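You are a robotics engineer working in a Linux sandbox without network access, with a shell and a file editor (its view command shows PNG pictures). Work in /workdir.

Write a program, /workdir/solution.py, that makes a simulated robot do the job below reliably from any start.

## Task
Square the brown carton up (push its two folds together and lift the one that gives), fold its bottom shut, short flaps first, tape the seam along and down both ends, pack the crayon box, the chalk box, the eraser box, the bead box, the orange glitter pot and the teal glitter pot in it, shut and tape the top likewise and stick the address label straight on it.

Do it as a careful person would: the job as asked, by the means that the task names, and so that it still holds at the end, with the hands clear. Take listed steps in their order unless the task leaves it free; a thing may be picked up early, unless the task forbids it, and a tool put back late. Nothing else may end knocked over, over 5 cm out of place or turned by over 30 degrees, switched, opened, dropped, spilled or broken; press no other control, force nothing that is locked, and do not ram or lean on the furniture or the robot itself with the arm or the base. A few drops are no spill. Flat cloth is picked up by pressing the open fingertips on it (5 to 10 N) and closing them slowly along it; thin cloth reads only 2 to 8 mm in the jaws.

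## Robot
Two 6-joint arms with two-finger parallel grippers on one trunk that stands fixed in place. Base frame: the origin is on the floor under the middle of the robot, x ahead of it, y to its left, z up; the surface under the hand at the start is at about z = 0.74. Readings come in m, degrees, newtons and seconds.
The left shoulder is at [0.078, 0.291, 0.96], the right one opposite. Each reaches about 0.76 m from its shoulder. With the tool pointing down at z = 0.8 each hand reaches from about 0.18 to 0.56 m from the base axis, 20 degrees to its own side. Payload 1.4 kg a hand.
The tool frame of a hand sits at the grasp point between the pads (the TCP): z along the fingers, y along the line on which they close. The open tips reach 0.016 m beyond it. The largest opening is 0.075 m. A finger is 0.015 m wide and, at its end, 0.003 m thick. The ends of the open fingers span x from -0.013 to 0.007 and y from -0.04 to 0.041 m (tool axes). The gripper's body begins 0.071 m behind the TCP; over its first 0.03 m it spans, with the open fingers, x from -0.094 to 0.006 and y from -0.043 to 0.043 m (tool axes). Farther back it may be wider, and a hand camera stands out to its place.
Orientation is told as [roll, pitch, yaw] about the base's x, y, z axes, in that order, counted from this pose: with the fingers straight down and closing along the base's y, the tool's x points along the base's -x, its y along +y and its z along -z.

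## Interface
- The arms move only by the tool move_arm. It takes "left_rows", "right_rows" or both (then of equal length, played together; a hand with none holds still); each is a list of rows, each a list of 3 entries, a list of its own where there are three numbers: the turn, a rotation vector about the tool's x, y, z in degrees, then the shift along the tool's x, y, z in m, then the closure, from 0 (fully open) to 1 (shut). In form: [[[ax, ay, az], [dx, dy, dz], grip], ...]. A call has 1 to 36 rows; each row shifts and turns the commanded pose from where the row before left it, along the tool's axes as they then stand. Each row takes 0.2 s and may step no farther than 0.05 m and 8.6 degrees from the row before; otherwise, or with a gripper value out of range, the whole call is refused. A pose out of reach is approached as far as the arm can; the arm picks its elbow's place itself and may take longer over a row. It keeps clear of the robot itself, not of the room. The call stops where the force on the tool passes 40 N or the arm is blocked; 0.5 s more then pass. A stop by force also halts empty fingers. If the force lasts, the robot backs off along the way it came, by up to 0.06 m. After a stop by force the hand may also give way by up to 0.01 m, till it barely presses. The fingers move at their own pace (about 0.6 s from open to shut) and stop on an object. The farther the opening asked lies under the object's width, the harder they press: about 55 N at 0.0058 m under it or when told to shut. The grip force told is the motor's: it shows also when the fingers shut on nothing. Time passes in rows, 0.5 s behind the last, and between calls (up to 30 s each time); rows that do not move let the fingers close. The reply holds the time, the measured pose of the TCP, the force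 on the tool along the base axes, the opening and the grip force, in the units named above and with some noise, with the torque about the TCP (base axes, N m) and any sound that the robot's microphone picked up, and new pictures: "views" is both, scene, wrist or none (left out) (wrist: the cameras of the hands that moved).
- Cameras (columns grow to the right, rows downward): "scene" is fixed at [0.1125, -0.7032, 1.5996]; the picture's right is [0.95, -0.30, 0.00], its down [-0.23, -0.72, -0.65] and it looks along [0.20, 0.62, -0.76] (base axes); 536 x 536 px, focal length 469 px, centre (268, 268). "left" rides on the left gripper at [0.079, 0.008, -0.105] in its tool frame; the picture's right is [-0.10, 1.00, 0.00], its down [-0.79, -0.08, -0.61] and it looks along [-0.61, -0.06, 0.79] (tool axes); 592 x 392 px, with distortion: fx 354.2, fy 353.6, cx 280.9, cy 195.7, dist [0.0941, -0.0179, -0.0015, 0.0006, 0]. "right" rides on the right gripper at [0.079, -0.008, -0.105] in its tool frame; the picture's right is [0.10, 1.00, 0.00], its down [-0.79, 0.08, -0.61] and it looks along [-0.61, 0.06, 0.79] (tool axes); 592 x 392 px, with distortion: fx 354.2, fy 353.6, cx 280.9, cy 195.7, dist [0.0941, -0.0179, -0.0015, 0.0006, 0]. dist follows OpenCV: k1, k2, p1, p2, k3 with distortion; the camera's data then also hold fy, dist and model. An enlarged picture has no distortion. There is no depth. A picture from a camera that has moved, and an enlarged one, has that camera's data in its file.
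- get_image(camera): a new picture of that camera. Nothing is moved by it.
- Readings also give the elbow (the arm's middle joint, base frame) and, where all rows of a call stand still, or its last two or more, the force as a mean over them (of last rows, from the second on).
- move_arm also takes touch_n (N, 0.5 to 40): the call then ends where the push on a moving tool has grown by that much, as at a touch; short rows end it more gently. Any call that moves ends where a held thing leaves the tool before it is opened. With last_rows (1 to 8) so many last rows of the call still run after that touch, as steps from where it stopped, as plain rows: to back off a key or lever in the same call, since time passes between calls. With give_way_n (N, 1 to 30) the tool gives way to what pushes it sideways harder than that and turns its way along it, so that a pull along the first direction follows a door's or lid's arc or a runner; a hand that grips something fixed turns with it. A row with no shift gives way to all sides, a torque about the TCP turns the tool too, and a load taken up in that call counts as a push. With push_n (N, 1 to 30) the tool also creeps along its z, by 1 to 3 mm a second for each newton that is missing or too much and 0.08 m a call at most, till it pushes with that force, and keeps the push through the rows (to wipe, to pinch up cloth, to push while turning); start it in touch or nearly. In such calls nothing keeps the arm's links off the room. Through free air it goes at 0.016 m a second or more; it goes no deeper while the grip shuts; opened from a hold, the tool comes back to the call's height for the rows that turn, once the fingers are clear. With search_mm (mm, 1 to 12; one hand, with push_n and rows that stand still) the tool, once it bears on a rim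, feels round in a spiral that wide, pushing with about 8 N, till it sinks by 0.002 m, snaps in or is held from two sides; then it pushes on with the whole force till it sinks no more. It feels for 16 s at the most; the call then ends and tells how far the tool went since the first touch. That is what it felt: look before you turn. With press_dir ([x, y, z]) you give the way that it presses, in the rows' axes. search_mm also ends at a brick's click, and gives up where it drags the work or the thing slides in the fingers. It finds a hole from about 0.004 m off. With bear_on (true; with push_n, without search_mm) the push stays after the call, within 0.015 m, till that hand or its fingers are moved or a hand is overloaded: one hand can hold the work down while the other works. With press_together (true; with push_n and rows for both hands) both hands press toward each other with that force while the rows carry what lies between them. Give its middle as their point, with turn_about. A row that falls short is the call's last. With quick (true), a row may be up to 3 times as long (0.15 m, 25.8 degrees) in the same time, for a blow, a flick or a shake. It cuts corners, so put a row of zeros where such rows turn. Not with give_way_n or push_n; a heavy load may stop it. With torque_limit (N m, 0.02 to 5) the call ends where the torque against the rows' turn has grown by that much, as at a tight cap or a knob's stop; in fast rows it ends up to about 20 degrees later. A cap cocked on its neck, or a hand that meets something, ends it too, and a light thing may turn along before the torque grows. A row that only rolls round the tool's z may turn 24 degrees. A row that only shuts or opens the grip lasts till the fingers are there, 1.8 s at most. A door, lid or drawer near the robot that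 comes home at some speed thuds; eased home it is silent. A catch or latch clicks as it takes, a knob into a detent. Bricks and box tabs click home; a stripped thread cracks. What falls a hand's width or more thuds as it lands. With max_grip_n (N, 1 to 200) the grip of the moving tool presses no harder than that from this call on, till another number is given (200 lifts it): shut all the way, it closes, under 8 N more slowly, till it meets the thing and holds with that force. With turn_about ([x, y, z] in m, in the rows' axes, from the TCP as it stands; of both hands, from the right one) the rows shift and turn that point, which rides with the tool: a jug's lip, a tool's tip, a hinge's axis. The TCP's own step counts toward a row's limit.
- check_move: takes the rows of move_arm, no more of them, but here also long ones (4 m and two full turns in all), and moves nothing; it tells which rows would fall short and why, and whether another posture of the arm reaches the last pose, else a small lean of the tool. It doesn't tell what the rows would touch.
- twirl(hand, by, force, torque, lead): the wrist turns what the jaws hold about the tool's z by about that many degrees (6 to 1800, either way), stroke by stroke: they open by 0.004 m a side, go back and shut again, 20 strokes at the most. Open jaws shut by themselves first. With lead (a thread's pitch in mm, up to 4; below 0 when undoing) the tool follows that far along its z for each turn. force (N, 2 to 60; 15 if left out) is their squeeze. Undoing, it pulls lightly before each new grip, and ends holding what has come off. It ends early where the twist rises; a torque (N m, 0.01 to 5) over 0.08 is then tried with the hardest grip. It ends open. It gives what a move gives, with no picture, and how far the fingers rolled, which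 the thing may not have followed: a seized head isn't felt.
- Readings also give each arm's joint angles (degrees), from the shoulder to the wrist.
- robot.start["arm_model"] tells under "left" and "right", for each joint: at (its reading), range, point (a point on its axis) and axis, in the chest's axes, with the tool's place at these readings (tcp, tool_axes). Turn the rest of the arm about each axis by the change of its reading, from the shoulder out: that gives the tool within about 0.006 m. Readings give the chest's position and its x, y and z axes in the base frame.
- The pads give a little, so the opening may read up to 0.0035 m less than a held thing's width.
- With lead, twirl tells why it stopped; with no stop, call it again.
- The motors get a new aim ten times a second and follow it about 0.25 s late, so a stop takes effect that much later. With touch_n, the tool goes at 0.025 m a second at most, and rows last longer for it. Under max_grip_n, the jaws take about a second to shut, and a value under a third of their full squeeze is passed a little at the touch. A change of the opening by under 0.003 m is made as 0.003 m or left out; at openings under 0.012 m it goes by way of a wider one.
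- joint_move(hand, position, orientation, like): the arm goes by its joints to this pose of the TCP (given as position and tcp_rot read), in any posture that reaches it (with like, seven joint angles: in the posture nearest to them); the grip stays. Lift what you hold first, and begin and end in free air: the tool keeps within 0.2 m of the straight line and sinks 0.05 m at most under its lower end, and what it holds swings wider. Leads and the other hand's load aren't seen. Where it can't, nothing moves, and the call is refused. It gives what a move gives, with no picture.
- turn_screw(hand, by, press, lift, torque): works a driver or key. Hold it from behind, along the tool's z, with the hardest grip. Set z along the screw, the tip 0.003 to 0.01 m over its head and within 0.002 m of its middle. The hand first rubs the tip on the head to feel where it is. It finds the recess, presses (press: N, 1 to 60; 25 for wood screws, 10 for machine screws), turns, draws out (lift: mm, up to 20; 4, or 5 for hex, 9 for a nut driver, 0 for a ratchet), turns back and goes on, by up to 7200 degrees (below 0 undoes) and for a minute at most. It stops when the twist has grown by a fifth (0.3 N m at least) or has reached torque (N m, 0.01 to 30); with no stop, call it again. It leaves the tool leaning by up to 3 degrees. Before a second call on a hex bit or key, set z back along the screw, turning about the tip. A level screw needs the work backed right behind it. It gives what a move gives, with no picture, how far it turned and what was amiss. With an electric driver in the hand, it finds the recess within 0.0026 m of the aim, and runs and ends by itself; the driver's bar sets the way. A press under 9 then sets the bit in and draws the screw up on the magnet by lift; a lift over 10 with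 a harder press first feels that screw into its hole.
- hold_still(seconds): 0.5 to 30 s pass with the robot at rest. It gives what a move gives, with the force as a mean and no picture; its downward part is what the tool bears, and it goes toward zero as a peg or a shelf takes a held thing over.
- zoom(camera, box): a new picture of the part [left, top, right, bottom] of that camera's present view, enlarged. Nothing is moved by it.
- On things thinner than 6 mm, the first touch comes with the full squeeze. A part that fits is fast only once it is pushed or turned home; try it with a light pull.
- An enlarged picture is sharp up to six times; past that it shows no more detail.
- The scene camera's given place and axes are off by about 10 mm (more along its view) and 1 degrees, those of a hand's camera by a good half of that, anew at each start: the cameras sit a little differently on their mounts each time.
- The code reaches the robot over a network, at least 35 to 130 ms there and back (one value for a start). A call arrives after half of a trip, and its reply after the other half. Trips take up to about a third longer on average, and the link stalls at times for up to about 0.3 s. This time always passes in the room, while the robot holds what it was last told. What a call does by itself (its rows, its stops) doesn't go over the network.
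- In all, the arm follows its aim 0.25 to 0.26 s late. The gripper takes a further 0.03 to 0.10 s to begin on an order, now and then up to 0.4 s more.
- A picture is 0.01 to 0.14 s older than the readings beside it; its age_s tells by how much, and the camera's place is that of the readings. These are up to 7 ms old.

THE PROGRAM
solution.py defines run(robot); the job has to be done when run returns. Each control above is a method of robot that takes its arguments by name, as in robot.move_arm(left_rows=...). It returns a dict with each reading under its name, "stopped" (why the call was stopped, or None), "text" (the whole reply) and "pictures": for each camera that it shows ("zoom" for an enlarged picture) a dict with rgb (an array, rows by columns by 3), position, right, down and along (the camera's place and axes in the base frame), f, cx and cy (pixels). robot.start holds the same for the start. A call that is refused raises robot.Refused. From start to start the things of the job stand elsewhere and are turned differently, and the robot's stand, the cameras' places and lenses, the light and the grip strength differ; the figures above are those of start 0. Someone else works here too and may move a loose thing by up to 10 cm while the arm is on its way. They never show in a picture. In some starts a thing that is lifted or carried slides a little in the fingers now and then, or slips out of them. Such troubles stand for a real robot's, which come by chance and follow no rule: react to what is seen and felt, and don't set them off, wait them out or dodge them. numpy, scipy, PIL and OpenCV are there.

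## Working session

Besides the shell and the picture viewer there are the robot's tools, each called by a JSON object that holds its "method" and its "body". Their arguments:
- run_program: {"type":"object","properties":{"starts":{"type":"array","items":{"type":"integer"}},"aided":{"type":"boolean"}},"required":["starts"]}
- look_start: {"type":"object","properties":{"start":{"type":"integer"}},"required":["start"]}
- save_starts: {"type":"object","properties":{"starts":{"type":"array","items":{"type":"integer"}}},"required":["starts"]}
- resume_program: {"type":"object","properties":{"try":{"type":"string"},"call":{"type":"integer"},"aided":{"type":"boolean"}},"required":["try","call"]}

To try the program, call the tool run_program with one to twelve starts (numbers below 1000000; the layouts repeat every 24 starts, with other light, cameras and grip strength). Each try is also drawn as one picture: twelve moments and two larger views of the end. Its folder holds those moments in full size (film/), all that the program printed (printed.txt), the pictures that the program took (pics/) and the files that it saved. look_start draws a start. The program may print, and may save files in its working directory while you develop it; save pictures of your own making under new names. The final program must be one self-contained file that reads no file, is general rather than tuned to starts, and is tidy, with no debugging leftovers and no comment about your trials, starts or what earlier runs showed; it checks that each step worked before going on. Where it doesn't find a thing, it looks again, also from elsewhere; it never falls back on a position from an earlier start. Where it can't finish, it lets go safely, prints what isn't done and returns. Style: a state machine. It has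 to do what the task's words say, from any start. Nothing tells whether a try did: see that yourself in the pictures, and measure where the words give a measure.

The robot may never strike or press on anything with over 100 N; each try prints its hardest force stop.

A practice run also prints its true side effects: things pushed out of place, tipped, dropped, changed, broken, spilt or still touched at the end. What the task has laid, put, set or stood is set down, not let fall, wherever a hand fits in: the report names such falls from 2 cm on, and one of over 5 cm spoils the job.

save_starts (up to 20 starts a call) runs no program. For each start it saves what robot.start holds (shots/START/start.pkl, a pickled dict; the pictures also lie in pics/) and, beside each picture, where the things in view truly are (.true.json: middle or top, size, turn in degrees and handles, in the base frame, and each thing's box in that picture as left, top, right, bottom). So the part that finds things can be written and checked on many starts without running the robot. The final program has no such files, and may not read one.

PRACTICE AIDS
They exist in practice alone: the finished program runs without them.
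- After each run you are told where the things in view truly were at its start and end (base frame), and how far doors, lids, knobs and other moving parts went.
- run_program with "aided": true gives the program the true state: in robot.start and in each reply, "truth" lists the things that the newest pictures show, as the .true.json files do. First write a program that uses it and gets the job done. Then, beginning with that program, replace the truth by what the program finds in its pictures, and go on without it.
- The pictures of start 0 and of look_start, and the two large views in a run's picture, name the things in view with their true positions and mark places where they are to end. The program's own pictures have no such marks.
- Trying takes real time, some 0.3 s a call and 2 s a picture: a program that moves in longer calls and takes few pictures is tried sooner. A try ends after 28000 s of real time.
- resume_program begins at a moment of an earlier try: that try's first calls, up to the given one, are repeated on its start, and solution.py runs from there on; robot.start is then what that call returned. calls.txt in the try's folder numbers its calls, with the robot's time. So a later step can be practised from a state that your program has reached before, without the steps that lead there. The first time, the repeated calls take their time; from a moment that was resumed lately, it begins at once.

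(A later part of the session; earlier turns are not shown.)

```bash
cd /workdir && cat src/g6_label.py src/g3_tape.py
```

```text
# ---------------------------------------------------------------- the label
#
# The label's frame: x from the end that stands out of the feeder to the other, z up.

LABEL = vec(.114, .076)
LABEL_HEIGHT, FREE_LENGTH = TABLE + .075, .101
LAYING = (48, 38, 28, 18, 10)


def feeder_under(label):
    return block(label, (-.033, -.06, -.075), (.085, .06, -.001))


def put_finger(body, hand, points, carton, force, partners):
    """Press shut fingertips on the lid at the first of these points; give tool axes that suit them all."""
    arm = body.arms[hand]
    R = body.attitude(hand, [points[0] + .03 * Z, *points[::-1]], [TABLE_TOP] + body.surroundings,
                      [[carton.hull]] * (len(points) + 1), partners)
    if arm.force.any():
        body.move(**{hand: [FREE, arm.aimed.shifted(.04 * Z)]}, speed=.08)
    body.approach(hand, tip_at(points[0] + .025 * Z, R), 1, 0)
    body.move(**{hand: [tip_at(points[0], R), -force * Z]}, speed=.05)
    return R


class Labelling:
    """The right hand pinches the label's free end, draws it off, and lays it from its other end on.

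    The pinch has a bearing in the label's plane and one or the other finger on top. The hand cannot be
    held level, so the held end is pitched and twisted, at the feeder and over the lid, as far as needed."""

    def __init__(self, body, label, carton):
        self.body, self.label, self.carton = body, label, carton
        others = [TABLE_TOP] + [thing for name, thing in body.things.items() if name not in ("carton", "feeder")]
        at_feeder = [(pitch, twist) for pitch in (0, 10, 20, 30, 40) for twist in (0, 10, 20, 30, 38)]
        at_lid = [(turn, pitch, twist) for turn in (0, 180) for pitch in (20, 30, 40) for twist in (0, 10, 20, 28)]
        steep, plans = ATTITUDES[ATTITUDES[:, 2, 2] < -.6][::2], []
        for pinch in [(bearing, flip) for bearing in range(-100, 101, 10) for flip in (1, -1)]:
            picks = body.easiest("right", [self.drawing(pinch, *bend) for bend in at_feeder], others + [carton.hull],
                                 width=.02, touched=[feeder_under(label)])
            lays = body.easiest("right", [[self.choose(pinch, *bend).pose(LAYING[0], .012), self.pose(LAYING[-1]), self.off(.03)]
                                          for bend in at_lid], others + [feeder_under(label)], width=.01,
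                                touched=[carton.hull])
            pick_costs = crowding(picks[:, None], 14) + [.01 * pitch ** 2 + .02 * twist ** 2 for pitch, twist in at_feeder]
            lay_costs = crowding(lays[:, None], 14) + [.005 * pitch ** 2 + .1 * twist ** 2 for _, pitch, twist in at_lid]
            pick, lay = pick_costs.argmin(), lay_costs.argmin()
            if min(picks[pick], lays[lay]) > -3:
                self.choose(pinch, *at_lid[lay])
                pin = body.ease("left", tip_at(self.pin, steep), width=0, touched=[carton.hull],
                                partner=body.right.angles(self.pose(LAYING[-1]))).max()
                plans.append((pick_costs[pick] + lay_costs[lay] + crowding(vec(pin), 16), pinch, at_feeder[pick], at_lid[lay]))
        if not plans:
            raise Trouble("the label is out of reach")
        _, pinch, pick, lay = min(plans)
        log("  label", min(plans))
        self.way = self.drawing(pinch, *pick)
        self.choose(pinch, *lay)

    @staticmethod
    def holding(point, pinch, pitch, twist):
        """The hand in the label's axes, with the middle of the held end at a point."""
        bearing, flip = pinch
        R = rot(Y, pitch) @ rot(X, -np.sign(bearing) * twist) @ rot(Z, bearing) @ axes(X, y=flip * Z)
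        return tip_at(point - .021 * np.clip(bearing / 40, -1, 1) * Y, R)

    def drawing(self, pinch, pitch, twist):
        """The hand before the label, on it, and drawing it out and up."""
        on = self.holding(-.045 * X, pinch, pitch, twist)
        return [self.label @ on.shifted(by) for by in
                (-.03 * unit(on.R[:, 2] * vec(1, 1, 0)), 0, vec(-.02, 0, .015), vec(-.005, 0, .11))]

    def choose(self, pinch, turn, pitch, twist):
        self.hold = pinch, pitch, twist
        self.place = self.aim = self.carton.pose @ level(0, -.028, HINGE_HEIGHT[LEFT] + SKIN, turn)
        return self

    @property
    def pin(self):
        return self.place @ vec(.032, 0, .001) + .012 * self.carton.pose.R[:, 1]

    def pose(self, slope, above=0.0):
        """The hand while the label slopes down to its place on the lid."""
        pinch, pitch, twist = self.hold
        held = vec(LABEL[0] / 2 - FREE_LENGTH * cos(slope), 0, FREE_LENGTH * sin(slope) + above + .0003 * twist)
        return self.aim @ self.holding(held, pinch, max(pitch, slope - 18), twist)

    def off(self, distance):
        """The hand when it has slid so far off the laid label."""
        pose = self.pose(LAYING[-1])
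        return pose.shifted(distance * (unit(-pose.R[:, 2] * vec(1, 1, 0) - self.place.R[:, 0]) + .27 * Z))

    def take(self):
        body = self.body
        before, on, *drawn = self.way
        body.approach("right", before, closure(.03), 0)
        body.move(right=on, speed=.05)
        body.settle("right")
        body.move(right=[1] * 4)
        body.move(right=drawn, speed=.04)
        body.right.carry(self.holding(np.zeros(3), self.hold[0], 0, 0).inverse(), vec((.04, 0, -.02, .045), (.08, 0, -.045, .045)))

    def bring(self):
        self.body.travel("right", self.pose(LAYING[0], .05), pace=.7)
        self.body.right.carry()
        self.lower()

    def lower(self):
        """Until the far end just lies on the lid, where it does not stick yet."""
        self.body.move(right=self.pose(LAYING[0], .012), speed=.08)
        self.body.settle("right")
        self.body.move(right=[self.pose(slope) for slope in LAYING[:3]], speed=.04)
        self.body.settle("right", tries=1)

    def correct(self, seen):
        """Lift it off again and lay it so that what is seen comes to its place."""
        self.body.move(right=self.pose(LAYING[1], .012), speed=.04)
        self.aim = self.place @ seen.inverse() @ self.aim
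        self.lower()

    def stick(self):
        body = self.body
        body.move(right=[self.pose(slope) for slope in LAYING[3:]], speed=.04)
        put_finger(body, "left", [self.pin], self.carton, 7, [body.right.q])
        body.move(right=[closure(.016)] * 3)
        body.move(right=self.off(.045), speed=.04)
        body.move(left=[FREE, body.left.aimed.shifted(.04 * Z)], speed=.08)
        body.park("left", "right")

    def smooth(self):
        """The left hand holds the carton while the right one strokes the label down, from the middle line out."""
        body = self.body
        strokes = [[self.place @ vec(x, y, .001) for x in (.048, -.08)] for y in (0, -.025, .025)]
        ends = [point for stroke in strokes for point in stroke]
        put_finger(body, "left", [self.carton.pose @ vec(0, .055, HINGE_HEIGHT[LEFT] + SKIN)], self.carton, 10,
                   body.right.angles(stack([tip_at(point, pointing(60, 25)) for point in ends])))
        R = put_finger(body, "right", ends, self.carton, 6, [body.left.q])
        for k, (start, end) in enumerate(strokes):
            if k:
                body.move(right=[tip_at(start + .015 * Z, R), tip_at(start, R), -6 * Z], speed=.08)
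            body.move(right=(tip_at(end, R), 2 * unit(end - start) - 6 * Z), speed=.06); log("   stroke", ints(1000 * self.place.local(body.right.tip)))
            body.move(right=(tip_at(end + .015 * Z, R), FREE), speed=.08)
        body.move(left=[FREE, body.left.aimed.shifted(.04 * Z)], speed=.08)


# ---------------------------------------------------------------- the tape gun
#
# The gun's frame: x toward its nose, z up from the plate that it lies on. To tape, the hand must hold the
# handle with its camera toward the nose, which the wrist only manages once the gun has been laid askew.

ROLLER, ROLLER_RADIUS = vec(.143, -.05, .029), .012
GUN_BALLS = vec((.137, -.051, .014, .014), (.137, -.051, .042, .014), (.105, -.035, .028, .028), (.032, .009, .028, .056),
                (-.06, -.017, .029, .016), (-.1, -.017, .029, .016), (-.142, -.017, .029, .016))
END, LEG = LONG / 2 + SKIN, .042


def gun_grip(tilt, turn=0):
    return tip_at(vec(-.055, -.017, .005), rot(Y, -tilt) @ rot(Z, turn) @ DOWN)


REVERSED = gun_grip(10, 180)


def gun_room(gun, obstacles):
    return min((distance_to(box, gun @ GUN_BALLS[:, :3]) - GUN_BALLS[:, 3]).min() for box in obstacles)


def grip_rooms(body, places, grips, obstacles=()):
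    """For each place of the gun, the least room that the hand has for taking it in these grips."""
    return body.easiest("right", [[(place @ grip).shifted(up * Z) for grip in grips for up in (0, .07)] for place in places],
                        obstacles, width=.05)


def plain_grip(body, gun):
    """The most upright grip that reaches the gun where it lies."""
    grips = [gun_grip(tilt) for tilt in (10, 16, 22, 28)]
    return max(grips, key=lambda grip: min(grip_rooms(body, [gun], [grip])[0], 8))


def gun_rest(body, grip, obstacles, on_table):
    """A free place where the gun can be laid down in this grip and taken up in the reversed one."""
    places = [level(x, y, TABLE, yaw) for x in np.arange(.21, .6, .015) for y in np.arange(-.63, -.1, .015)
              for yaw in (*range(-100, -20, 5), *range(20, 111, 5))]
    places = [place for place in places if on_table(place @ vec((-.03, -.02, 0), (.05, .03, 0), (.06, -.04, 0))).min() > .005]
    places = [place for place, room in zip(places, grip_rooms(body, places, [grip, REVERSED])) if room > 6]
    balls = np.array([place @ GUN_BALLS[:, :3] for place in places])
    gaps = np.min([(distance_to(box, balls) - GUN_BALLS[:, 3]).min(1) for box in obstacles], 0)
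    rooms = grip_rooms(body, places, [grip, REVERSED], obstacles)
    best = np.argmax(np.minimum(1000 * gaps, 30) + np.minimum(rooms, 20) - 30 * ((gaps < .008) | (rooms < 6)))
    log("  gun rest", places[best].p, round(places[best].yaw), round(1000 * gaps[best]), round(rooms[best]))
    return places[best]


def over_gun(body, gun, grip):
    body.approach("right", (gun @ grip).shifted(.07 * Z), closure(.05), 0)


def holds_gun(body):
    return .014 < body.right.width < .028


def take_gun(body, gun, grip):
    """From above the gun, take it up; tell whether the jaws hold its handle."""
    pose, arm = gun @ grip, body.right
    body.move(right=pose.shifted(.025 * Z))
    body.settle("right")
    body.move(right=pose, speed=.05)
    body.settle("right", tries=1)
    body.move(right=[1, 1, 1, 1], max_grip_n=200); arms("gun", ["right"])
    if not holds_gun(body):
        body.move(right=[closure(.05)] * 3 + [pose.shifted(.07 * Z)])
        return False
    del body.things["gun"]
    arm.carry(arm.pose.inverse() @ gun, GUN_BALLS, 4.3, vec(.02, 0, .028))
    body.move(right=pose.shifted(.07 * Z), speed=.08)
    return holds_gun(body)


def lay_gun(body, gun):
    arm = body.right
    pose = gun @ arm.held.inverse()
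    body.travel("right", pose.shifted(.07 * Z))
    body.move(right=pose.shifted(.015 * Z), speed=.1)
    body.settle("right")
    body.move(right=pose, speed=.04)
    arm.carry()
    body.move(right=[pose] + [closure(.05)] * 3 + [pose.shifted(.07 * Z)], speed=.1)


class Taping:
    """The gun's way over a shut carton. In the seam's frame x runs from the far end to the near end and z is
    the height over the lid; the gun leans into the way that it goes."""

    def __init__(self, body, carton):
        self.body, self.arm = body, body.right
        self.seam = carton.pose @ level(0, 0, HINGE_HEIGHT[LEFT] + SKIN, 180)
        self.trim = np.zeros(3)
        self.arm.presses_at = self.arm.held @ ROLLER

    def pose(self, x, z, lean):
        R = np.column_stack([-sin(lean) * X - cos(lean) * Z, sin(lean) * Z - cos(lean) * X, Y])
        return self.seam @ Pose(vec(x, 0, z) + self.trim - R @ ROLLER, R) @ self.arm.held.inverse()

    @property
    def roller(self):
        return self.seam.local(self.arm.pose @ self.arm.presses_at)

    def roll(self, x, z, lean, push_x=0.0, push_z=0.0):
        """Go to a place, pressing. What the soft arm falls short of it across the push is added next time."""
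        push = vec(push_x, 0, push_z)
        self.body.move(right=(self.pose(x, z, lean), self.seam.R @ push), speed=.05)
        short = vec(x, 0, z) - self.roller
        self.trim = np.clip(self.trim + .6 * (short - dot(short, unit(push)) * unit(push)), -.025, .025)
        log("  #%d" % self.body.robot.calls, ints(vec(1000 * x, 1000 * z, lean, push_x, push_z)), ints(1000 * self.roller), "trim", ints(1000 * self.trim))
        if abs(self.roller[0]) < END - .005 and self.roller[2] < -.005:
            raise Trouble("the carton has given way to the gun")

    def begin(self):
        """Up the far wall, over its edge and on until the roller holds both flaps.

        The soft arm springs ahead from the edge. So the push turns downward as soon as the roller is up on it."""
        wall = -END - ROLLER_RADIUS
        self.body.approach("right", self.pose(wall - .03, -LEG, -15), None, 0)
        self.body.move(right=self.pose(wall - .014, -LEG, -15), speed=.05)
        self.body.settle("right")
        self.trim[2], self.body.heard = .008, ""
        self.roll(wall, -LEG, -15, 3)
        wall = self.roller[0]
        for z in (-LEG, -.031, -.022, -.015):
            self.roll(wall, z, -15, 5)
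        if "rip" not in self.body.heard:
            raise Trouble("the tape does not unwind")
        for step in range(20):
            x, _, z = self.roller
            wall = x if z < -.004 else wall
            if x > wall + .014:
                break
            if z < .004:
                self.roll(wall, .003 * step - .011, -15, 2)
            else:
                self.trim[::2] = 0
                self.roll(x + .003, z, -15, 2, -1)
        self.trim[::2] = 0
        for x in np.linspace(max(x - .008, wall + .02), -.02, 5):
            self.roll(x, ROLLER_RADIUS, 25 + 250 * x, 0, -6)
            if self.roller[2] < -.005:
                raise Trouble("the roller has not got over the edge")

    def finish(self):
        """Along the seam, over the near edge and down the wall; then tip the blade into the tape."""
        for x in (.01, .045, .075, END - .01):
            self.roll(x, ROLLER_RADIUS, 25 + 250 * x, 0, -6)
        top = self.roller[2]
        for _ in range(12):
            x, _, z = self.roller
            if z < top - ROLLER_RADIUS - .005:
                break
            round_edge = np.degrees(np.arccos(np.clip(1 - (top - z - .002) / ROLLER_RADIUS, 0, 1)))
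            ahead = min(round_edge + 20, 90)
            self.roll(x + .007 * cos(ahead), z - .007 * sin(ahead), 52, -3 * sin(round_edge), -3 * cos(round_edge))
        wall, self.trim[0] = self.roller[0], 0
        for z in (-.015, -.03, -LEG):
            self.roll(wall, min(z, self.roller[2]), 52, -9)
        for lean in (38, 25):
            self.roll(wall, -LEG, lean, -7)
        self.body.move(right=[(self.pose(wall + .035, -.04, 25), FREE), self.pose(wall + .04, .05, 25)], speed=.08)

    def hold_down(self, carton):
        """Move the left hand from the seam to the left flap, to hold the carton against the gun."""
        ways = stack([self.pose(*key) for key in ((-.02, .012, 20), (.04, .012, 35), (.09, .012, 48), (.12, .01, 52), (.12, -LEG, 52))])
        put_finger(self.body, "left", [self.seam @ vec(0, -.06, .002)], carton, 18, self.arm.angles(ways))
```

```bash
cd /workdir && cat src/g5_pack.py && cat dev/devlib.py && cat dev/off.py dev/b.sh dev/y1.py dev/s.sh dev/r.sh
```

```text
# ---------------------------------------------------------------- packing
#
# The hand with its camera is nearly as long as the carton. It lays the flat boxes in the far half, leaning
# far over and wholly inside, and stands the pots at the near end with its camera outside the near flap.

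Good = namedtuple("Good", "size goes_to tilts")
Grip = namedtuple("Grip", "turn along height tilt skew lean")
FLOOR, DIVIDE = -.040, .004
GENTLE = 12
GOODS = {"crayon box": Good(vec(.092, .052, .02), vec(.047, -.027, 0), (34, 46)),
         "chalk box": Good(vec(.084, .044, .024), vec(.051, .031, 0), (34, 46)),
         "eraser box": Good(vec(.07, .045, .028), vec(.058, -.025, .02), (34, 46)),
         "bead box": Good(vec(.06, .04, .03), vec(.062, .03, .024), (34, 46)),
         "orange glitter pot": Good(vec(.038, .038, .042), vec(-.07, -.027, 0), (-6, 14)),
         "teal glitter pot": Good(vec(.038, .038, .042), vec(-.07, .027, 0), (-6, 14))}


def is_round(good):
    return good.size[0] == good.size[1]


def solid(good, place):
    return block(place, good.size * vec(-.5, -.5, 0), good.size * vec(.5, .5, 1))


def rim(good):
    """Points round the bottom and the top of a thing."""
    if is_round(good):
        return np.array([vec(cos(a) / 2, sin(a) / 2, z) for a in range(0, 360, 45) for z in (0, 1)]) * good.size
    return corners_of(solid(good, BASE))


def gripping(grip):
    """The tool pose of a grip in the thing's frame. Closing jaws take the skew and the lean out of it."""
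    return tip_at(rot(Z, grip.turn) @ vec(grip.along, 0, grip.height),
                  rot(Z, grip.turn + grip.skew) @ rot(X, grip.lean) @ pointing(0, grip.tilt))


def section(good, grip):
    """How much of the opening a thing takes up."""
    width = good.size[1] if grip.turn % 180 == 0 else good.size[0]
    return width / cos(grip.skew) + .015 * abs(sin(grip.skew))


def grips(good, to_pack):
    """All grips on a thing, or only those in which it can be packed."""
    length, _, height = good.size
    if is_round(good):
        return [Grip(turn, 0, .028 if tilt < 30 else .024, tilt, 0, 0)
                for turn in range(0, 360, 10) for tilt in range(0, 29 if to_pack else 57, 4)]
    ends = [length / 2 - .02] + ([] if to_pack else [0, .024 - length / 2])
    options = [Grip(turn, along, height / 2 - .003 + .0003 * abs(lean), tilt, skew, lean)
               for turn in range(0, 360, 180 if to_pack else 90) for along in (ends if turn % 180 == 0 else [0])
               for tilt in range(26 if to_pack else 2, 51, 4) for skew in range(-24, 25, 6) for lean in (-6, 0, 6)]
    return [grip for grip in options if section(good, grip) < .065]


def best_grip(body, name, place, to_pack):
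    """The best grip on a thing where it lies, and the room that it leaves."""
    good = GOODS[name]
    options = grips(good, to_pack)
    around = [part for key, thing in body.things.items() if key != name for part in getattr(thing, "panels", [thing])]
    poses = stack([place @ gripping(grip) for grip in options])
    rooms = np.min([body.ease("left", poses.shifted(up * Z), around, width=opening(good), touched=[TABLE_TOP])
                    for up in (0, .06)], 0)
    liked = np.mean(good.tilts)
    best = np.argmin(crowding(rooms[:, None], 12) + [
        .5 * abs(grip.tilt - liked) + .03 * grip.skew ** 2 + .15 * grip.lean ** 2 for grip in options])
    log("  grip", name, to_pack, options[best], round(rooms[best]))
    return options[best], rooms[best]


def opening(good):
    return min(good.size[1] + .028, WIDEST)


def over_good(body, name, place, grip):
    good = GOODS[name]
    body.approach("left", (place @ gripping(grip)).shifted(.06 * Z), closure(max(opening(good), section(good, grip) + .02)), 0)


def pick(body, name, place, grip):
    """From above a thing, take it up gently; tell whether the jaws hold it."""
    good, arm = GOODS[name], body.left
    pose = place @ gripping(grip)
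    width = section(good, grip._replace(skew=0))
    body.move(left=pose.shifted((good.size[2] - grip.height + .008) * Z), speed=.1)
    body.settle("left")
    body.move(left=pose, speed=.06)
    body.settle("left", tries=1)
    body.shut("left", GENTLE)
    arms("shut", ["left"])
    del body.things[name]
    grip = grip._replace(skew=0, lean=0, height=grip.height + (arm.tip - pose @ TIP)[2])
    arm.carry(gripping(grip).inverse(), np.c_[rim(good), np.full(len(rim(good)), .002)], .4, good.size[2] / 2 * Z)
    body.move(left=pose.shifted(.06 * Z), speed=.1)
    return abs(arm.width - width) < .006


def draw_in(body, name, place):
    """Press a fingertip on a thing that lies too far off for a good grip, and drag it nearer."""
    good, inward = GOODS[name], unit((body.left.foot - place.p) * vec(1, 1, 0))
    around = [getattr(thing, "hull", thing) for key, thing in body.things.items() if key != name]
    shift = max((.07 * rot(Z, swing) @ inward for swing in (0, -15, 15, -30, 30, -45, 45)),
                key=lambda shift: min(gap(solid(good, place.shifted(shift)), around), .012))
    parts = np.linspace(0, 1, 6)
    spots = place.p + good.size[2] * Z - .008 * inward + parts[:, None] * shift
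    R = body.attitude("left", spots[::5], around, [[TABLE_TOP, solid(good, place.shifted(by))] for by in (0, shift)], [body.right.q])
    body.approach("left", tip_at(spots[0] + .02 * Z, R), 1, 0)
    body.move(left=[tip_at(spots[0], R), -4 * Z], speed=.04); arms("on", ["left"])
    body.bear("left", [(tip_at(spot, R), -4 * Z) for spot in spots[1:]], vec(.6, .6, 0))
    body.move(left=[FREE, body.left.aimed.shifted(.04 * Z)], speed=.08)
    return place.shifted(shift)


def release(body, pose):
    arm = body.left
    body.move(left=pose, speed=.05)
    body.settle("left", tries=1)
    arm.carry()
    body.move(left=[closure(arm.width + .014)] * 3, max_grip_n=200)


def set_aside(body, name, places):
    """Put the held thing down at the best of these places, turned so that it can be taken up for packing."""
    good, arm = GOODS[name], body.left
    tool = arm.held.inverse()
    turn = heading(tool.R[:, 1]) - 90
    places = [level(x, y, TABLE, heading((x - .06, y - .3)) + swing - turn) for x, y in places for swing in (-30, 0, 30)]
    again = gripping(Grip(turn, good.size[0] / 2 - .02, good.size[2] / 2, np.mean(good.tilts), 0, 0))
    around = body.solids[1:]
    rooms = np.transpose([body.ease("left", stack([place @ pose for place in places]).shifted(up * Z), around, width=WIDEST)
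                          for pose, up in ((tool, 0), (tool, .08), (again, 0))])
    best = np.argmin(crowding(rooms, 22) + [20 * norm(place.p - arm.tip) for place in places])
    place = places[best]
    log("  aside", place.p, round(place.yaw), ints(rooms[best]))
    body.travel("left", (place @ tool).shifted(.08 * Z))
    body.move(left=(place @ tool).shifted(.015 * Z), speed=.1)
    body.settle("left")
    release(body, place @ tool)
    body.things[name] = solid(good, place)
    body.move(left=arm.aimed.shifted(.07 * Z), speed=.1)
    return place


def way_in(body, carton, good):
    """Tool poses from the held thing's place in the carton up to above the flaps."""
    arm, sides = body.left, carton.walls + carton.flaps_up(None)
    points = arm.held @ rim(good)
    middle = points.mean(0)
    turns = np.array([rot(Z, swing) @ rot(X, lean) @ pointing(0, tilt) for swing in range(-12, 13, 4)
                      for lean in range(-16, 17, 4) for tilt in np.linspace(*good.tilts, 5)])
    lowest = (turns @ (points - middle).T)[:, 2].min(1)
    tilted = np.degrees(np.arccos((turns @ arm.held.R)[:, 2, 2].clip(-1, 1)))
    shifts = vec(*[(x, y, z) for x in np.arange(-.012, .013, .003) for y in (-.006, -.003, 0, .003, .006)
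                   for z in (np.arange(0, .03, .004) if is_round(good) else [0])])
    places = (good.goes_to + FLOOR * Z - lowest[:, None] * Z - turns @ middle)[:, None] + shifts
    poses = Pose(carton.pose @ places.reshape(-1, 3), carton.pose.R @ np.repeat(turns, len(shifts), 0))
    more = dict(obstacles=sides, width=arm.width + .014)
    rooms = body.ease("left", poses, **more)
    across = places[:, :, 1:2] + (turns @ points.T)[:, None, 1]
    over_the_middle = np.maximum(np.sign(good.goes_to[1]) * (DIVIDE - across), 0).max(-1)
    best = np.argmin(crowding(rooms[:, None], 13) + (.08 * tilted[:, None] ** 2 + (1500 * over_the_middle) ** 2
                                                     + np.abs(shifts) @ vec(300, 300, 2500)).ravel())
    way = [Pose(poses.p[best], poses.R[best])]
    log("  in", ints(1000 * carton.pose.local(way[0] @ TIP)), "room", round(rooms[best]), "tilted", round(tilted[best // len(shifts)]), "up", shifts[best % len(shifts)], "over %.0f yaw %.0f" % (1000 * over_the_middle.ravel()[best], wrap(heading((turns[best // len(shifts)] @ arm.held.R)[:, 0]), 180)), ints(100 * turns[best // len(shifts)][:, 2]))
    steps = vec(*[(x / 1000, y / 1000, .024) for x in range(-12, 13, 3) for y in range(-12, 13, 3)] * 2)
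    tilts = np.repeat([0, 4], len(steps) // 2)
    while (way[-1] @ points)[:, 2].min() < carton.hinge(LEFT).p[2] + FLAP + .02:
        ahead = [tip_at(way[-1] @ TIP + part * steps @ carton.pose.R.T, Rotation.from_rotvec(
            -part * tilts[:, None] * carton.pose.R[:, 1], degrees=True).as_matrix() @ way[-1].R) for part in (1, .5, 1.5)]
        rooms = np.min([body.ease("left", poses, **more) for poses in ahead], 0)
        best = np.argmin(crowding(rooms[:, None], 24) + 300 * np.abs(steps).sum(1) + 2 * tilts)
        way.append(Pose(ahead[0].p[best], ahead[0].R[best]))
    return way


def put_in(body, carton, name):
    """Set the held thing down in the carton."""
    way = way_in(body, carton, GOODS[name])
    body.travel("left", way[-1].shifted(.015 * Z))
    body.move(left=way[-1], speed=.08)
    body.settle("left"); dbg("above")
    body.move(left=way[-2:0:-1], speed=.06); dbg("in")
    if body.left.width < .012:
        raise Trouble(f"the {name} has slipped")
    release(body, way[0]); dbg("let go")
    body.move(left=way[1:], speed=.08)

# ======== development harness
import base64, pickle, time, traceback, zlib, inspect
np.set_printoptions(precision=3, suppress=True, linewidth=220)
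LOG = open('log.txt', 'w')
TROUBLES = []
def log(*a):
    if a and isinstance(a[0], str) and a[0] == 'TROUBLE':
        TROUBLES.append(a); arms('trouble'); snap('trouble', None if 'carton' in SPY.job.body.things else vec(.45, 0, .8), .35)
    print(*a, file=LOG, flush=True)
def where(e):
    return '@' + '>'.join('%s:%d' % (f.name, f.lineno) for f in traceback.extract_tb(e.__traceback__)[1:]) if isinstance(e, Trouble) else traceback.format_exc()
RESUME = None
class Spy:
    def __init__(self, robot, calls=0):
        self._r = robot; self.start = robot.start; self.Refused = robot.Refused; self.calls = calls; self.truth = {}; self.clock = robot.start.get('clock', 0); self.job = None; self.verbose = False; self.last = robot.start
        self.note(robot.start)
    def note(self, r):
        self.clock = r.get('clock', self.clock)
        for t in r.get('truth') or []:
            self.truth[t['name']] = dict(t, call=self.calls)
        if 'left_position' in r: self.last = r
    def __getattr__(self, name):
        f = getattr(self._r, name)
        def call(**k):
            r = f(**k); self.calls += 1; self.note(r)
            extra = [l for l in r['text'].split('\n') if name not in ('zoom', 'get_image') and not l.startswith(('left_', 'right_', 'chest', 'clock', 'left joints allow', 'right joints allow', 'truth', 'stops so far'))]
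            if r['stopped'] or extra: log('  #%d t%.0f %s !!' % (self.calls, self.clock, name), r['stopped'] or '', ' ; '.join(extra)[:300])
            return r
        return call
SPY = None
def arms(tag='', hands=HANDS):
    b = SPY.job.body
    log('#%d t%.0f %s' % (SPY.calls, SPY.clock, tag), ' | '.join('%s %s e%s r%s f%s w%.0f F%.0f L%s' % (h[0], ints(1000 * b.arms[h].tip), ints(1000 * (b.arms[h].tip - b.arms[h].aimed @ TIP)), ints(rotvec(b.arms[h].pose.R @ b.arms[h].aimed.R.T)), ints(b.arms[h].felt), 1000*b.arms[h].width, norm(SPY.last[h+'_wrist_force']), ints(10*b.arms[h].lead[1:4])) for h in hands))
def ints(v):
    return '(' + ','.join('%d' % round(x) for x in v) + ')'
def carton_truth():
    s = ''; T = SPY.truth
    for n, t in sorted(T.items(), key=lambda kv: kv[0].split()[::-1]):
        if n.startswith('brown carton') and 'now' in t and t['call'] >= SPY.calls - 1:
            w = n.split()[2:]; k = w[1][0]
            if k == 'w' or abs(t['now']) > 4: s += ' %s%s:%.0f' % (dict(back='K', front='F', left='L', right='R')[w[0]], k, t['now'])
    b = T.get('brown carton inside')
    return s + (' in %s %s' % (ints(1000 * vec(*b['top'])), b.get('yaw')) if b and b['call'] >= SPY.calls - 1 else '')
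def keep(c, tag='', parts=(), points=()):
    im = np.clip(c.rgb, 0, 255).astype(np.uint8)[..., ::-1].copy()
    for part in parts: cv2.polylines(im, [cv2.convexHull(np.rint(16 * np.clip(c.project(part), -2000, 3000)).astype(np.int32))], True, (255, 0, 255), 1, cv2.LINE_AA, 4)
    cv2.imwrite('s%04d_%s.jpg' % (SPY.calls, str(tag).replace(' ', '_')), im, [1, 88])
def dump(cam, tag, **more):
    d = dict(rgb=cv2.imencode('.jpg', np.clip(cam.rgb, 0, 255).astype(np.uint8), [1, 96])[1], p=cam.pose.p, R=cam.pose.R, f=cam.f, c=cam.c, dist=cam.dist, call=SPY.calls, truth=SPY.truth,
             q={h: (a.q, a.errors, a.width) for h, a in SPY.job.body.arms.items()}, **{k: pack(v) for k, v in more.items()})
    pickle.dump(d, open('d%04d_%s.pkl' % (SPY.calls, str(tag).replace(' ', '_')), 'wb'))
def true_place(name):
    t = SPY.truth.get({'gun': 'red tape gun', 'feeder': 'address label', 'card': 'leaflet'}.get(name, name))
    if not t or 'yaw' not in t: return None, ''
    P = level(*t['centre'][:2], TABLE, t['yaw'] + (90 if name in ('feeder', 'card') else 0))
    return (P @ level(-.0965, 0, 0, 0) if name == 'card' else P), ('' if t['call'] >= SPY.calls - 2 else ' old') + (' tilt %s' % t['tilt'] if t.get('tilt', 0) > 5 and name != 'card' else '')
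def seen(name, fit, cameras, guess=None, doubt=None):
    if name == 'flat':
        return log('   #%d flat' % SPY.calls, ints(1000 * fit.p[:2]), round(fit.yaw, 1))
    q = 'o%.2f c%.2f s%.2f' % fit[1:]; F = fit.found
    if name == 'carton':
        log('   #%d carton' % SPY.calls, *(() if F is None else (ints(1000 * F.pose.p), round(F.pose.yaw), 'th%.0f' % F.corner, ints(F.upper))), q, '|', carton_truth())
        for k, c in enumerate(cameras): keep(c, SPY.job.state + str(k), [] if F is None else panel_corners(F)); dump(c, SPY.job.state + str(k), guess=guess, doubt=doubt, found=F)
        return
    if name == 'label':
        for c in cameras: keep(c, 'label_fit', [] if F is None else [brick((*-LABEL / 2, 0), (*LABEL / 2, 0), F)]); dump(c, 'label_fit', place=guess, found=F)
        return log('   #%d label' % SPY.calls, *(() if F is None else (ints(1000 * guess.local(F.p)), round(wrap(F.yaw - guess.yaw), 1))), q)
    T, note = true_place(name); e = ''
    if T is not None and F is not None: e = 'err %s %d%s' % (ints(1000 * (F.p - T.p)[:2]), 0 if 'pot' in name else round(wrap(F.yaw - T.yaw, 180 if name in GOODS else 360)), note)
    log('   #%d %s' % (SPY.calls, name), *(() if F is None else (ints(1000 * F.p[:2]), round(F.yaw))), q, e)
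    if SPY.job.state not in ('survey', 'find_carton') or name == 'card':
        for k, c in enumerate(cameras):
            keep(c, '%s%d' % (name, k), [] if F is None else [p for l in layers_at(LOOKS[name], F) for p in l]); dump(c, '%s%d' % (name, k), found=F)
def snap(tag='', at=None, size=.26):
    job = SPY.job; C = job.body.things.get('carton')
    c = job.body.look(C.pose.p + .03 * Z if at is None else at, size); log('   #%d %s' % (SPY.calls, tag), true_pose(), carton_truth()); keep(c, tag); return c
def true_pose():
    F = true_frame(None)
    return '' if F is None else 'T%s %d%s' % (ints(1000 * F.p), round(wrap(heading(F.R[:, 1]) - 90, 180)), '' if abs(F.R[2, 2]) > .998 else ' tilt%d' % round(np.degrees(np.arccos(abs(F.R[2, 2])))))
SNAPS = False
def dbg(t):
    if not SNAPS: return arms(t)
    b = SPY.job.body; C = b.things.get('carton'); c = b.look(C.pose.p + .03 * Z, .26); keep(c, t); F = true_frame(None)
    if F is not None and abs(F.R[2, 2]) > .9: G = level(*F.p, wrap(heading(F.R[:, 1]) - 90 + 38, 180) - 38)
    else: G = BASE
    log('#%d %s' % (SPY.calls, t), ' | '.join('%s %s e%s r%.0f f%s w%.0f' % (h[0], ints(1000 * G.local(a.tip)), ints(1000 * (a.tip - a.aimed @ TIP) @ G.R), norm(rotvec(a.pose.R @ a.aimed.R.T)), ints(a.felt @ G.R), 1000 * a.width) for h, a in b.arms.items() if norm(a.aimed.p - PARK[h].p) > .03), true_pose(), carton_truth())
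def fitlog(tag, guess, **doubt):
    c = SPY.job.body.look(guess.pose.p + .03 * Z, .26); f = locate_carton([c], guess, **{**dict(spread=.015, turn=8, shear=10, bend=(8, 15, 8, 8)), **doubt}); F = f.found
    log('   #%d %s' % (SPY.calls, tag), ints(1000 * F.pose.p), round(F.pose.yaw), 'th%.0f' % F.corner, ints(F.upper), 'o%.2f c%.2f s%.2f' % f[1:], '|', carton_truth()); keep(c, tag, panel_corners(F)); return F
def tape_views(job, C):
    body = job.body; dump(body.look(C.pose.p + .04 * Z, .15), 'tape_top', carton=C)
    for h, x in (('left', -1), ('right', 1)):
        c = body.view(h, C.pose @ vec(x * .11, 0, .02), .22, C.pose.R @ vec(x, 0, .5)); keep(c, 'tape_' + h); dump(c, 'tape_' + h, carton=C); body.park(h)
def inside_view(job):
    C = job.carton
    for n in GOODS:
        t = SPY.truth.get(n)
        if t and PACK[n] not in job.todo and t['call'] >= SPY.calls - 1: log('      ', n, ints(1000 * C.pose.local(t['centre'])), round(wrap(t['yaw'] - C.pose.yaw, 180)), t.get('tilt'))
    if not set(PACK.values()) & set(job.todo):
        c = job.body.view('left', C.pose.p, .3); keep(c, 'inside'); dump(c, 'inside', carton=C)
def label_view(job, A, tag):
    F = A.label if tag == 'taken' else A.place
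    c = job.body.look(F.p, .15); keep(c, 'label_' + tag); dump(c, 'label_' + tag, place=F, hold=A.hold); t = SPY.truth.get('address label')
    if t and t['call'] == SPY.calls: log('    label', tag, ints(1000 * F.local(vec(*t['centre']))), 'yaw %.1f' % wrap(t['yaw'] + 90 - F.yaw, 180), 'tilt', t['tilt'])
def pack(o):
    if isinstance(o, tuple) and hasattr(o, '_fields'): return ('__nt__', type(o).__name__, [pack(v) for v in o])
    if isinstance(o, dict): return {k: pack(v) for k, v in o.items()}
    if isinstance(o, list): return [pack(v) for v in o]
    if isinstance(o, tuple): return ('__t__', [pack(v) for v in o])
    if hasattr(o, '__dict__') and type(o).__name__ in globals(): return ('__o__', type(o).__name__, pack({k: v for k, v in o.__dict__.items() if k not in ('robot', 'left', 'right') and not (k == 'body' and type(o).__name__ != 'Job')}))
    return o
def checkpoint():
    job = SPY.job; job.body.scene.rgb = np.zeros(job.body.scene.rgb.shape, np.uint8)
    open('ck_%04d_%s.pkl' % (SPY.calls, job.state), 'wb').write(zlib.compress(pickle.dumps((SPY.calls, pack(job), SPY.truth))))
    log('== %s #%d t%.0f wall %.0f' % (job.state, SPY.calls, SPY.clock, time.time() - T0))
def unpack_state(o):
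    if isinstance(o, dict): return {k: unpack_state(v) for k, v in o.items()}
    if isinstance(o, list): return [unpack_state(v) for v in o]
    if isinstance(o, tuple):
        if o[0] == '__nt__': return globals()[o[1]](*unpack_state(o[2]))
        if o[0] == '__t__': return tuple(unpack_state(o[1]))
        x = object.__new__(globals()[o[1]]); x.__dict__.update(unpack_state(o[2])); return x
    return o
def begin(robot):
    global SPY, T0
    T0 = time.time()
    if RESUME:
        import os; clock = robot.start.get('clock')
        if clock is None: log('no clock', os.getcwd(), list(robot.start), robot.start['text'][:200]); m = re.search(r'clock: ([\d.]+)', robot.start['text']); clock = float(m.group(1)) if m else 0
        calls, packed, truth = pickle.loads(zlib.decompress(base64.b64decode(RESUME[min(RESUME, key=lambda t: abs(t - clock))])))
        SPY = Spy(robot, calls); job = unpack_state(packed); body = job.eyes.body = job.body; body.robot = SPY; body.heard = ''; SPY.truth = {**truth, **SPY.truth}
        body.left, body.right = body.arms['left'], body.arms['right']; job.visits = Counter(job.visits)
        for a in body.arms.values(): a.astray = getattr(a, 'astray', False)
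        if 'left_position' in robot.start: body.read(robot.start)
    else:
        SPY = Spy(robot); job = Job(SPY)
    SPY.job = job
    return job
def drive(job, until=(), troubles=2):
    n0 = len(TROUBLES)
    seq = Counter()
    while job.state and job.state not in until and len(TROUBLES) - n0 <= troubles:
        key = (job.state, len(job.todo)); seq[key] += 1
        if seq[key] > dict(make_room=9, place_flat=6, turn=7, pack=8, crease=6, centre=7, stand_up=6).get(job.state, 4): print('loop', key); break
        checkpoint(); job.step()
    checkpoint()
def run(robot):
    job = begin(robot)
    try:
        experiment(job, job.body)
    except Exception:
        log(traceback.format_exc()); print('failed:', traceback.format_exc()[-120:])
    log('end #%d t%.0f wall %.0f' % (SPY.calls, SPY.clock, time.time() - T0), job.todo); print('state', job.state, 'todo', len(job.todo))
def true_frame(guess):
    """The carton's true frame (z toward the bottom flaps) from the newest picture's truth."""
    T = {n[13:]: t for n, t in SPY.truth.items() if n.startswith('brown carton') and t['call'] == SPY.calls and 'centre' in t}
    walls = {'front': (-SHORT / 2 * Y, Y, .0465), 'back': (SHORT / 2 * Y, -Y, .0465), 'left': (-LONG / 2 * X, X, .0425), 'right': (LONG / 2 * X, -X, .0425)}
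    a, b = [], []
    for n, t in T.items():
        w = n.split() or ['front', 'wall']; c, inw, h = walls[w[0]]
        if w[1] != 'wall': c = c + (-1 if w[1] == 'top' else 1) * Z * (h + .0375 * cos(t['now'])) + inw * .0375 * sin(t['now'])
        a.append(c); b.append(t['centre'])
    if len(a) < 3: return None
    a, b = np.array(a), np.array(b); R, _ = Rotation.align_vectors(b - b.mean(0), a - a.mean(0)); R = R.as_matrix()
    return Pose(b.mean(0) - R @ a.mean(0), R)
import sys,json,glob,pickle; sys.path.insert(0,'/workdir/tmp')
from lib import *
np.set_printoptions(precision=3, suppress=True, linewidth=200)
class FakeRobot:
    def __init__(s,n=12): s.start=pickle.load(open('/workdir/shots/%d/start.pkl'%n,'rb'))
def fake_body():
    b=Body(FakeRobot())
    for h,a in b.arms.items(): a.q=a.aim=a.angles(PARK[h])
    return b
def truth(n):
    T={}
    for f in sorted(glob.glob('/workdir/shots/%d/pics/*.true.json'%n)):
        j=json.load(open(f))
        for t in (j['things'] if isinstance(j,dict) else j): T[t['name']]=t
    return T
def log(*a): print(*a)
def ints(v): return '(' + ','.join('%d' % round(x) for x in v) + ')'
import lib; lib.log=log
def why(b,h,poses,obstacles=(),width=None):
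    out=[]
    for P in poses:
        q=b.arms[h].angles(P); m,r=b.arms[h].balls(q[None],width); s='j%s:%.0f'%(ints(q),room_in_joints(q))
        if len(obstacles):
            d=np.array([distance_to(o,m[0])-r for o in obstacles]); k=np.unravel_index(d.argmin(),d.shape); s+=' o%d b%d %.0f'%(k[0],k[1],1000*d.min())
        out.append(s)
    print('   ',' | '.join(out))
lib.ints=ints; lib.dbg=lib.arms=lambda *a,**k: None
EDGE={0:.18,1:.25,2:.20,3:.26,4:.33,5:.31,6:.30,7:.29,8:.27,9:.26,10:.27,11:.34,12:.24,13:.20,14:.30,15:.31,16:.22,17:.38,18:.31,19:.19,20:.30,21:.30,22:.2,23:.21}
def work_spot_of(n):
    x=float(np.clip(.47,EDGE[n]+.125,max(EDGE[n]+.30,.45))); return x,-.05-.5*max(x-.47,0),-38
def flat_truth(T):
    if 'brown carton' in T: t=T['brown carton']; return level(*t['centre'][:2],TABLE,t['yaw'])@level(.0732,0,0,0)
    t=T['brown carton back wall']; return level(*t['centre'][:2],TABLE,heading(t['axis'])+90)@level(-.0765,0,0,0)
import zlib
def _unpack(o):
    if isinstance(o, dict): return {k: _unpack(v) for k, v in o.items()}
    if isinstance(o, list): return [_unpack(v) for v in o]
    if isinstance(o, tuple):
        if o[0] == '__nt__': return getattr(lib,o[1])(*_unpack(o[2]))
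        if o[0] == '__t__': return tuple(_unpack(o[1]))
        x = object.__new__(getattr(lib,o[1])); x.__dict__.update(_unpack(o[2])); return x
    return o
def load_job(path):
    calls, packed, truth = pickle.loads(zlib.decompress(open(glob.glob('/workdir/runs/'+path+'*')[0],'rb').read()))
    job=_unpack(packed); b=job.eyes.body=job.body; b.left,b.right=b.arms['left'],b.arms['right']; return job
#!/bin/bash
# usage: dev/b.sh experiment.py [RUNDIR/CALL ...] ; builds solution.py with the dev harness and these checkpoints (chosen by the clock)
cd /workdir; cat src/*.py > tmp/lib.py; cat src/*.py dev/devlib.py "$1" > solution.py; shift
echo "RESUME = {}" >> solution.py
for c in "$@"; do d=runs/${c%/*}; n=${c#*/}; f=$(ls -t $d/ck_$(printf %04d $n)_* | tail -1); t=$(awk -v n=$n '$1==n{print $2}' $d/calls.txt)
echo "RESUME[$t] = '$(base64 -w0 $f)'" >> solution.py; echo "resume: $f at $t"; done
python3 -m py_compile solution.py
SNAPS = True
def experiment(job, body):
    drive(job, (), 4)
#!/bin/bash
# dev/s.sh RUNNUMBER : states and troubles of all starts of a run
cd /workdir/runs; for d in $1_*; do echo "--- $d: $(grep '^== ' $d/log.txt | awk '{printf "%s%s ", $2, $3}' | sed 's/find_carton#0 calibrate#12 //')"; grep -h "TROUBLE\|^end\|Error\|tape seen" $d/log.txt | sed 's/(the readings are from//' | cut -c1-200; grep -h '!!' $d/log.txt | grep -v "heard: rip\|heard: snap" | cut -c1-130; done
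#!/bin/bash
# dev/r.sh RUNDIR [from-call [to-call]] : short log
cd /workdir/runs/$1; python3 /workdir/dev/short.py log.txt | grep -v "heard: rip" | cut -c1-${W:-175} | awk -v a=${2:-0} -v b=${3:-99999} '{ if (match($0, /#[0-9]+/)) c=substr($0,RSTART+1,RLENGTH-1)+0; if (c>=a && c<=b) print }'
```

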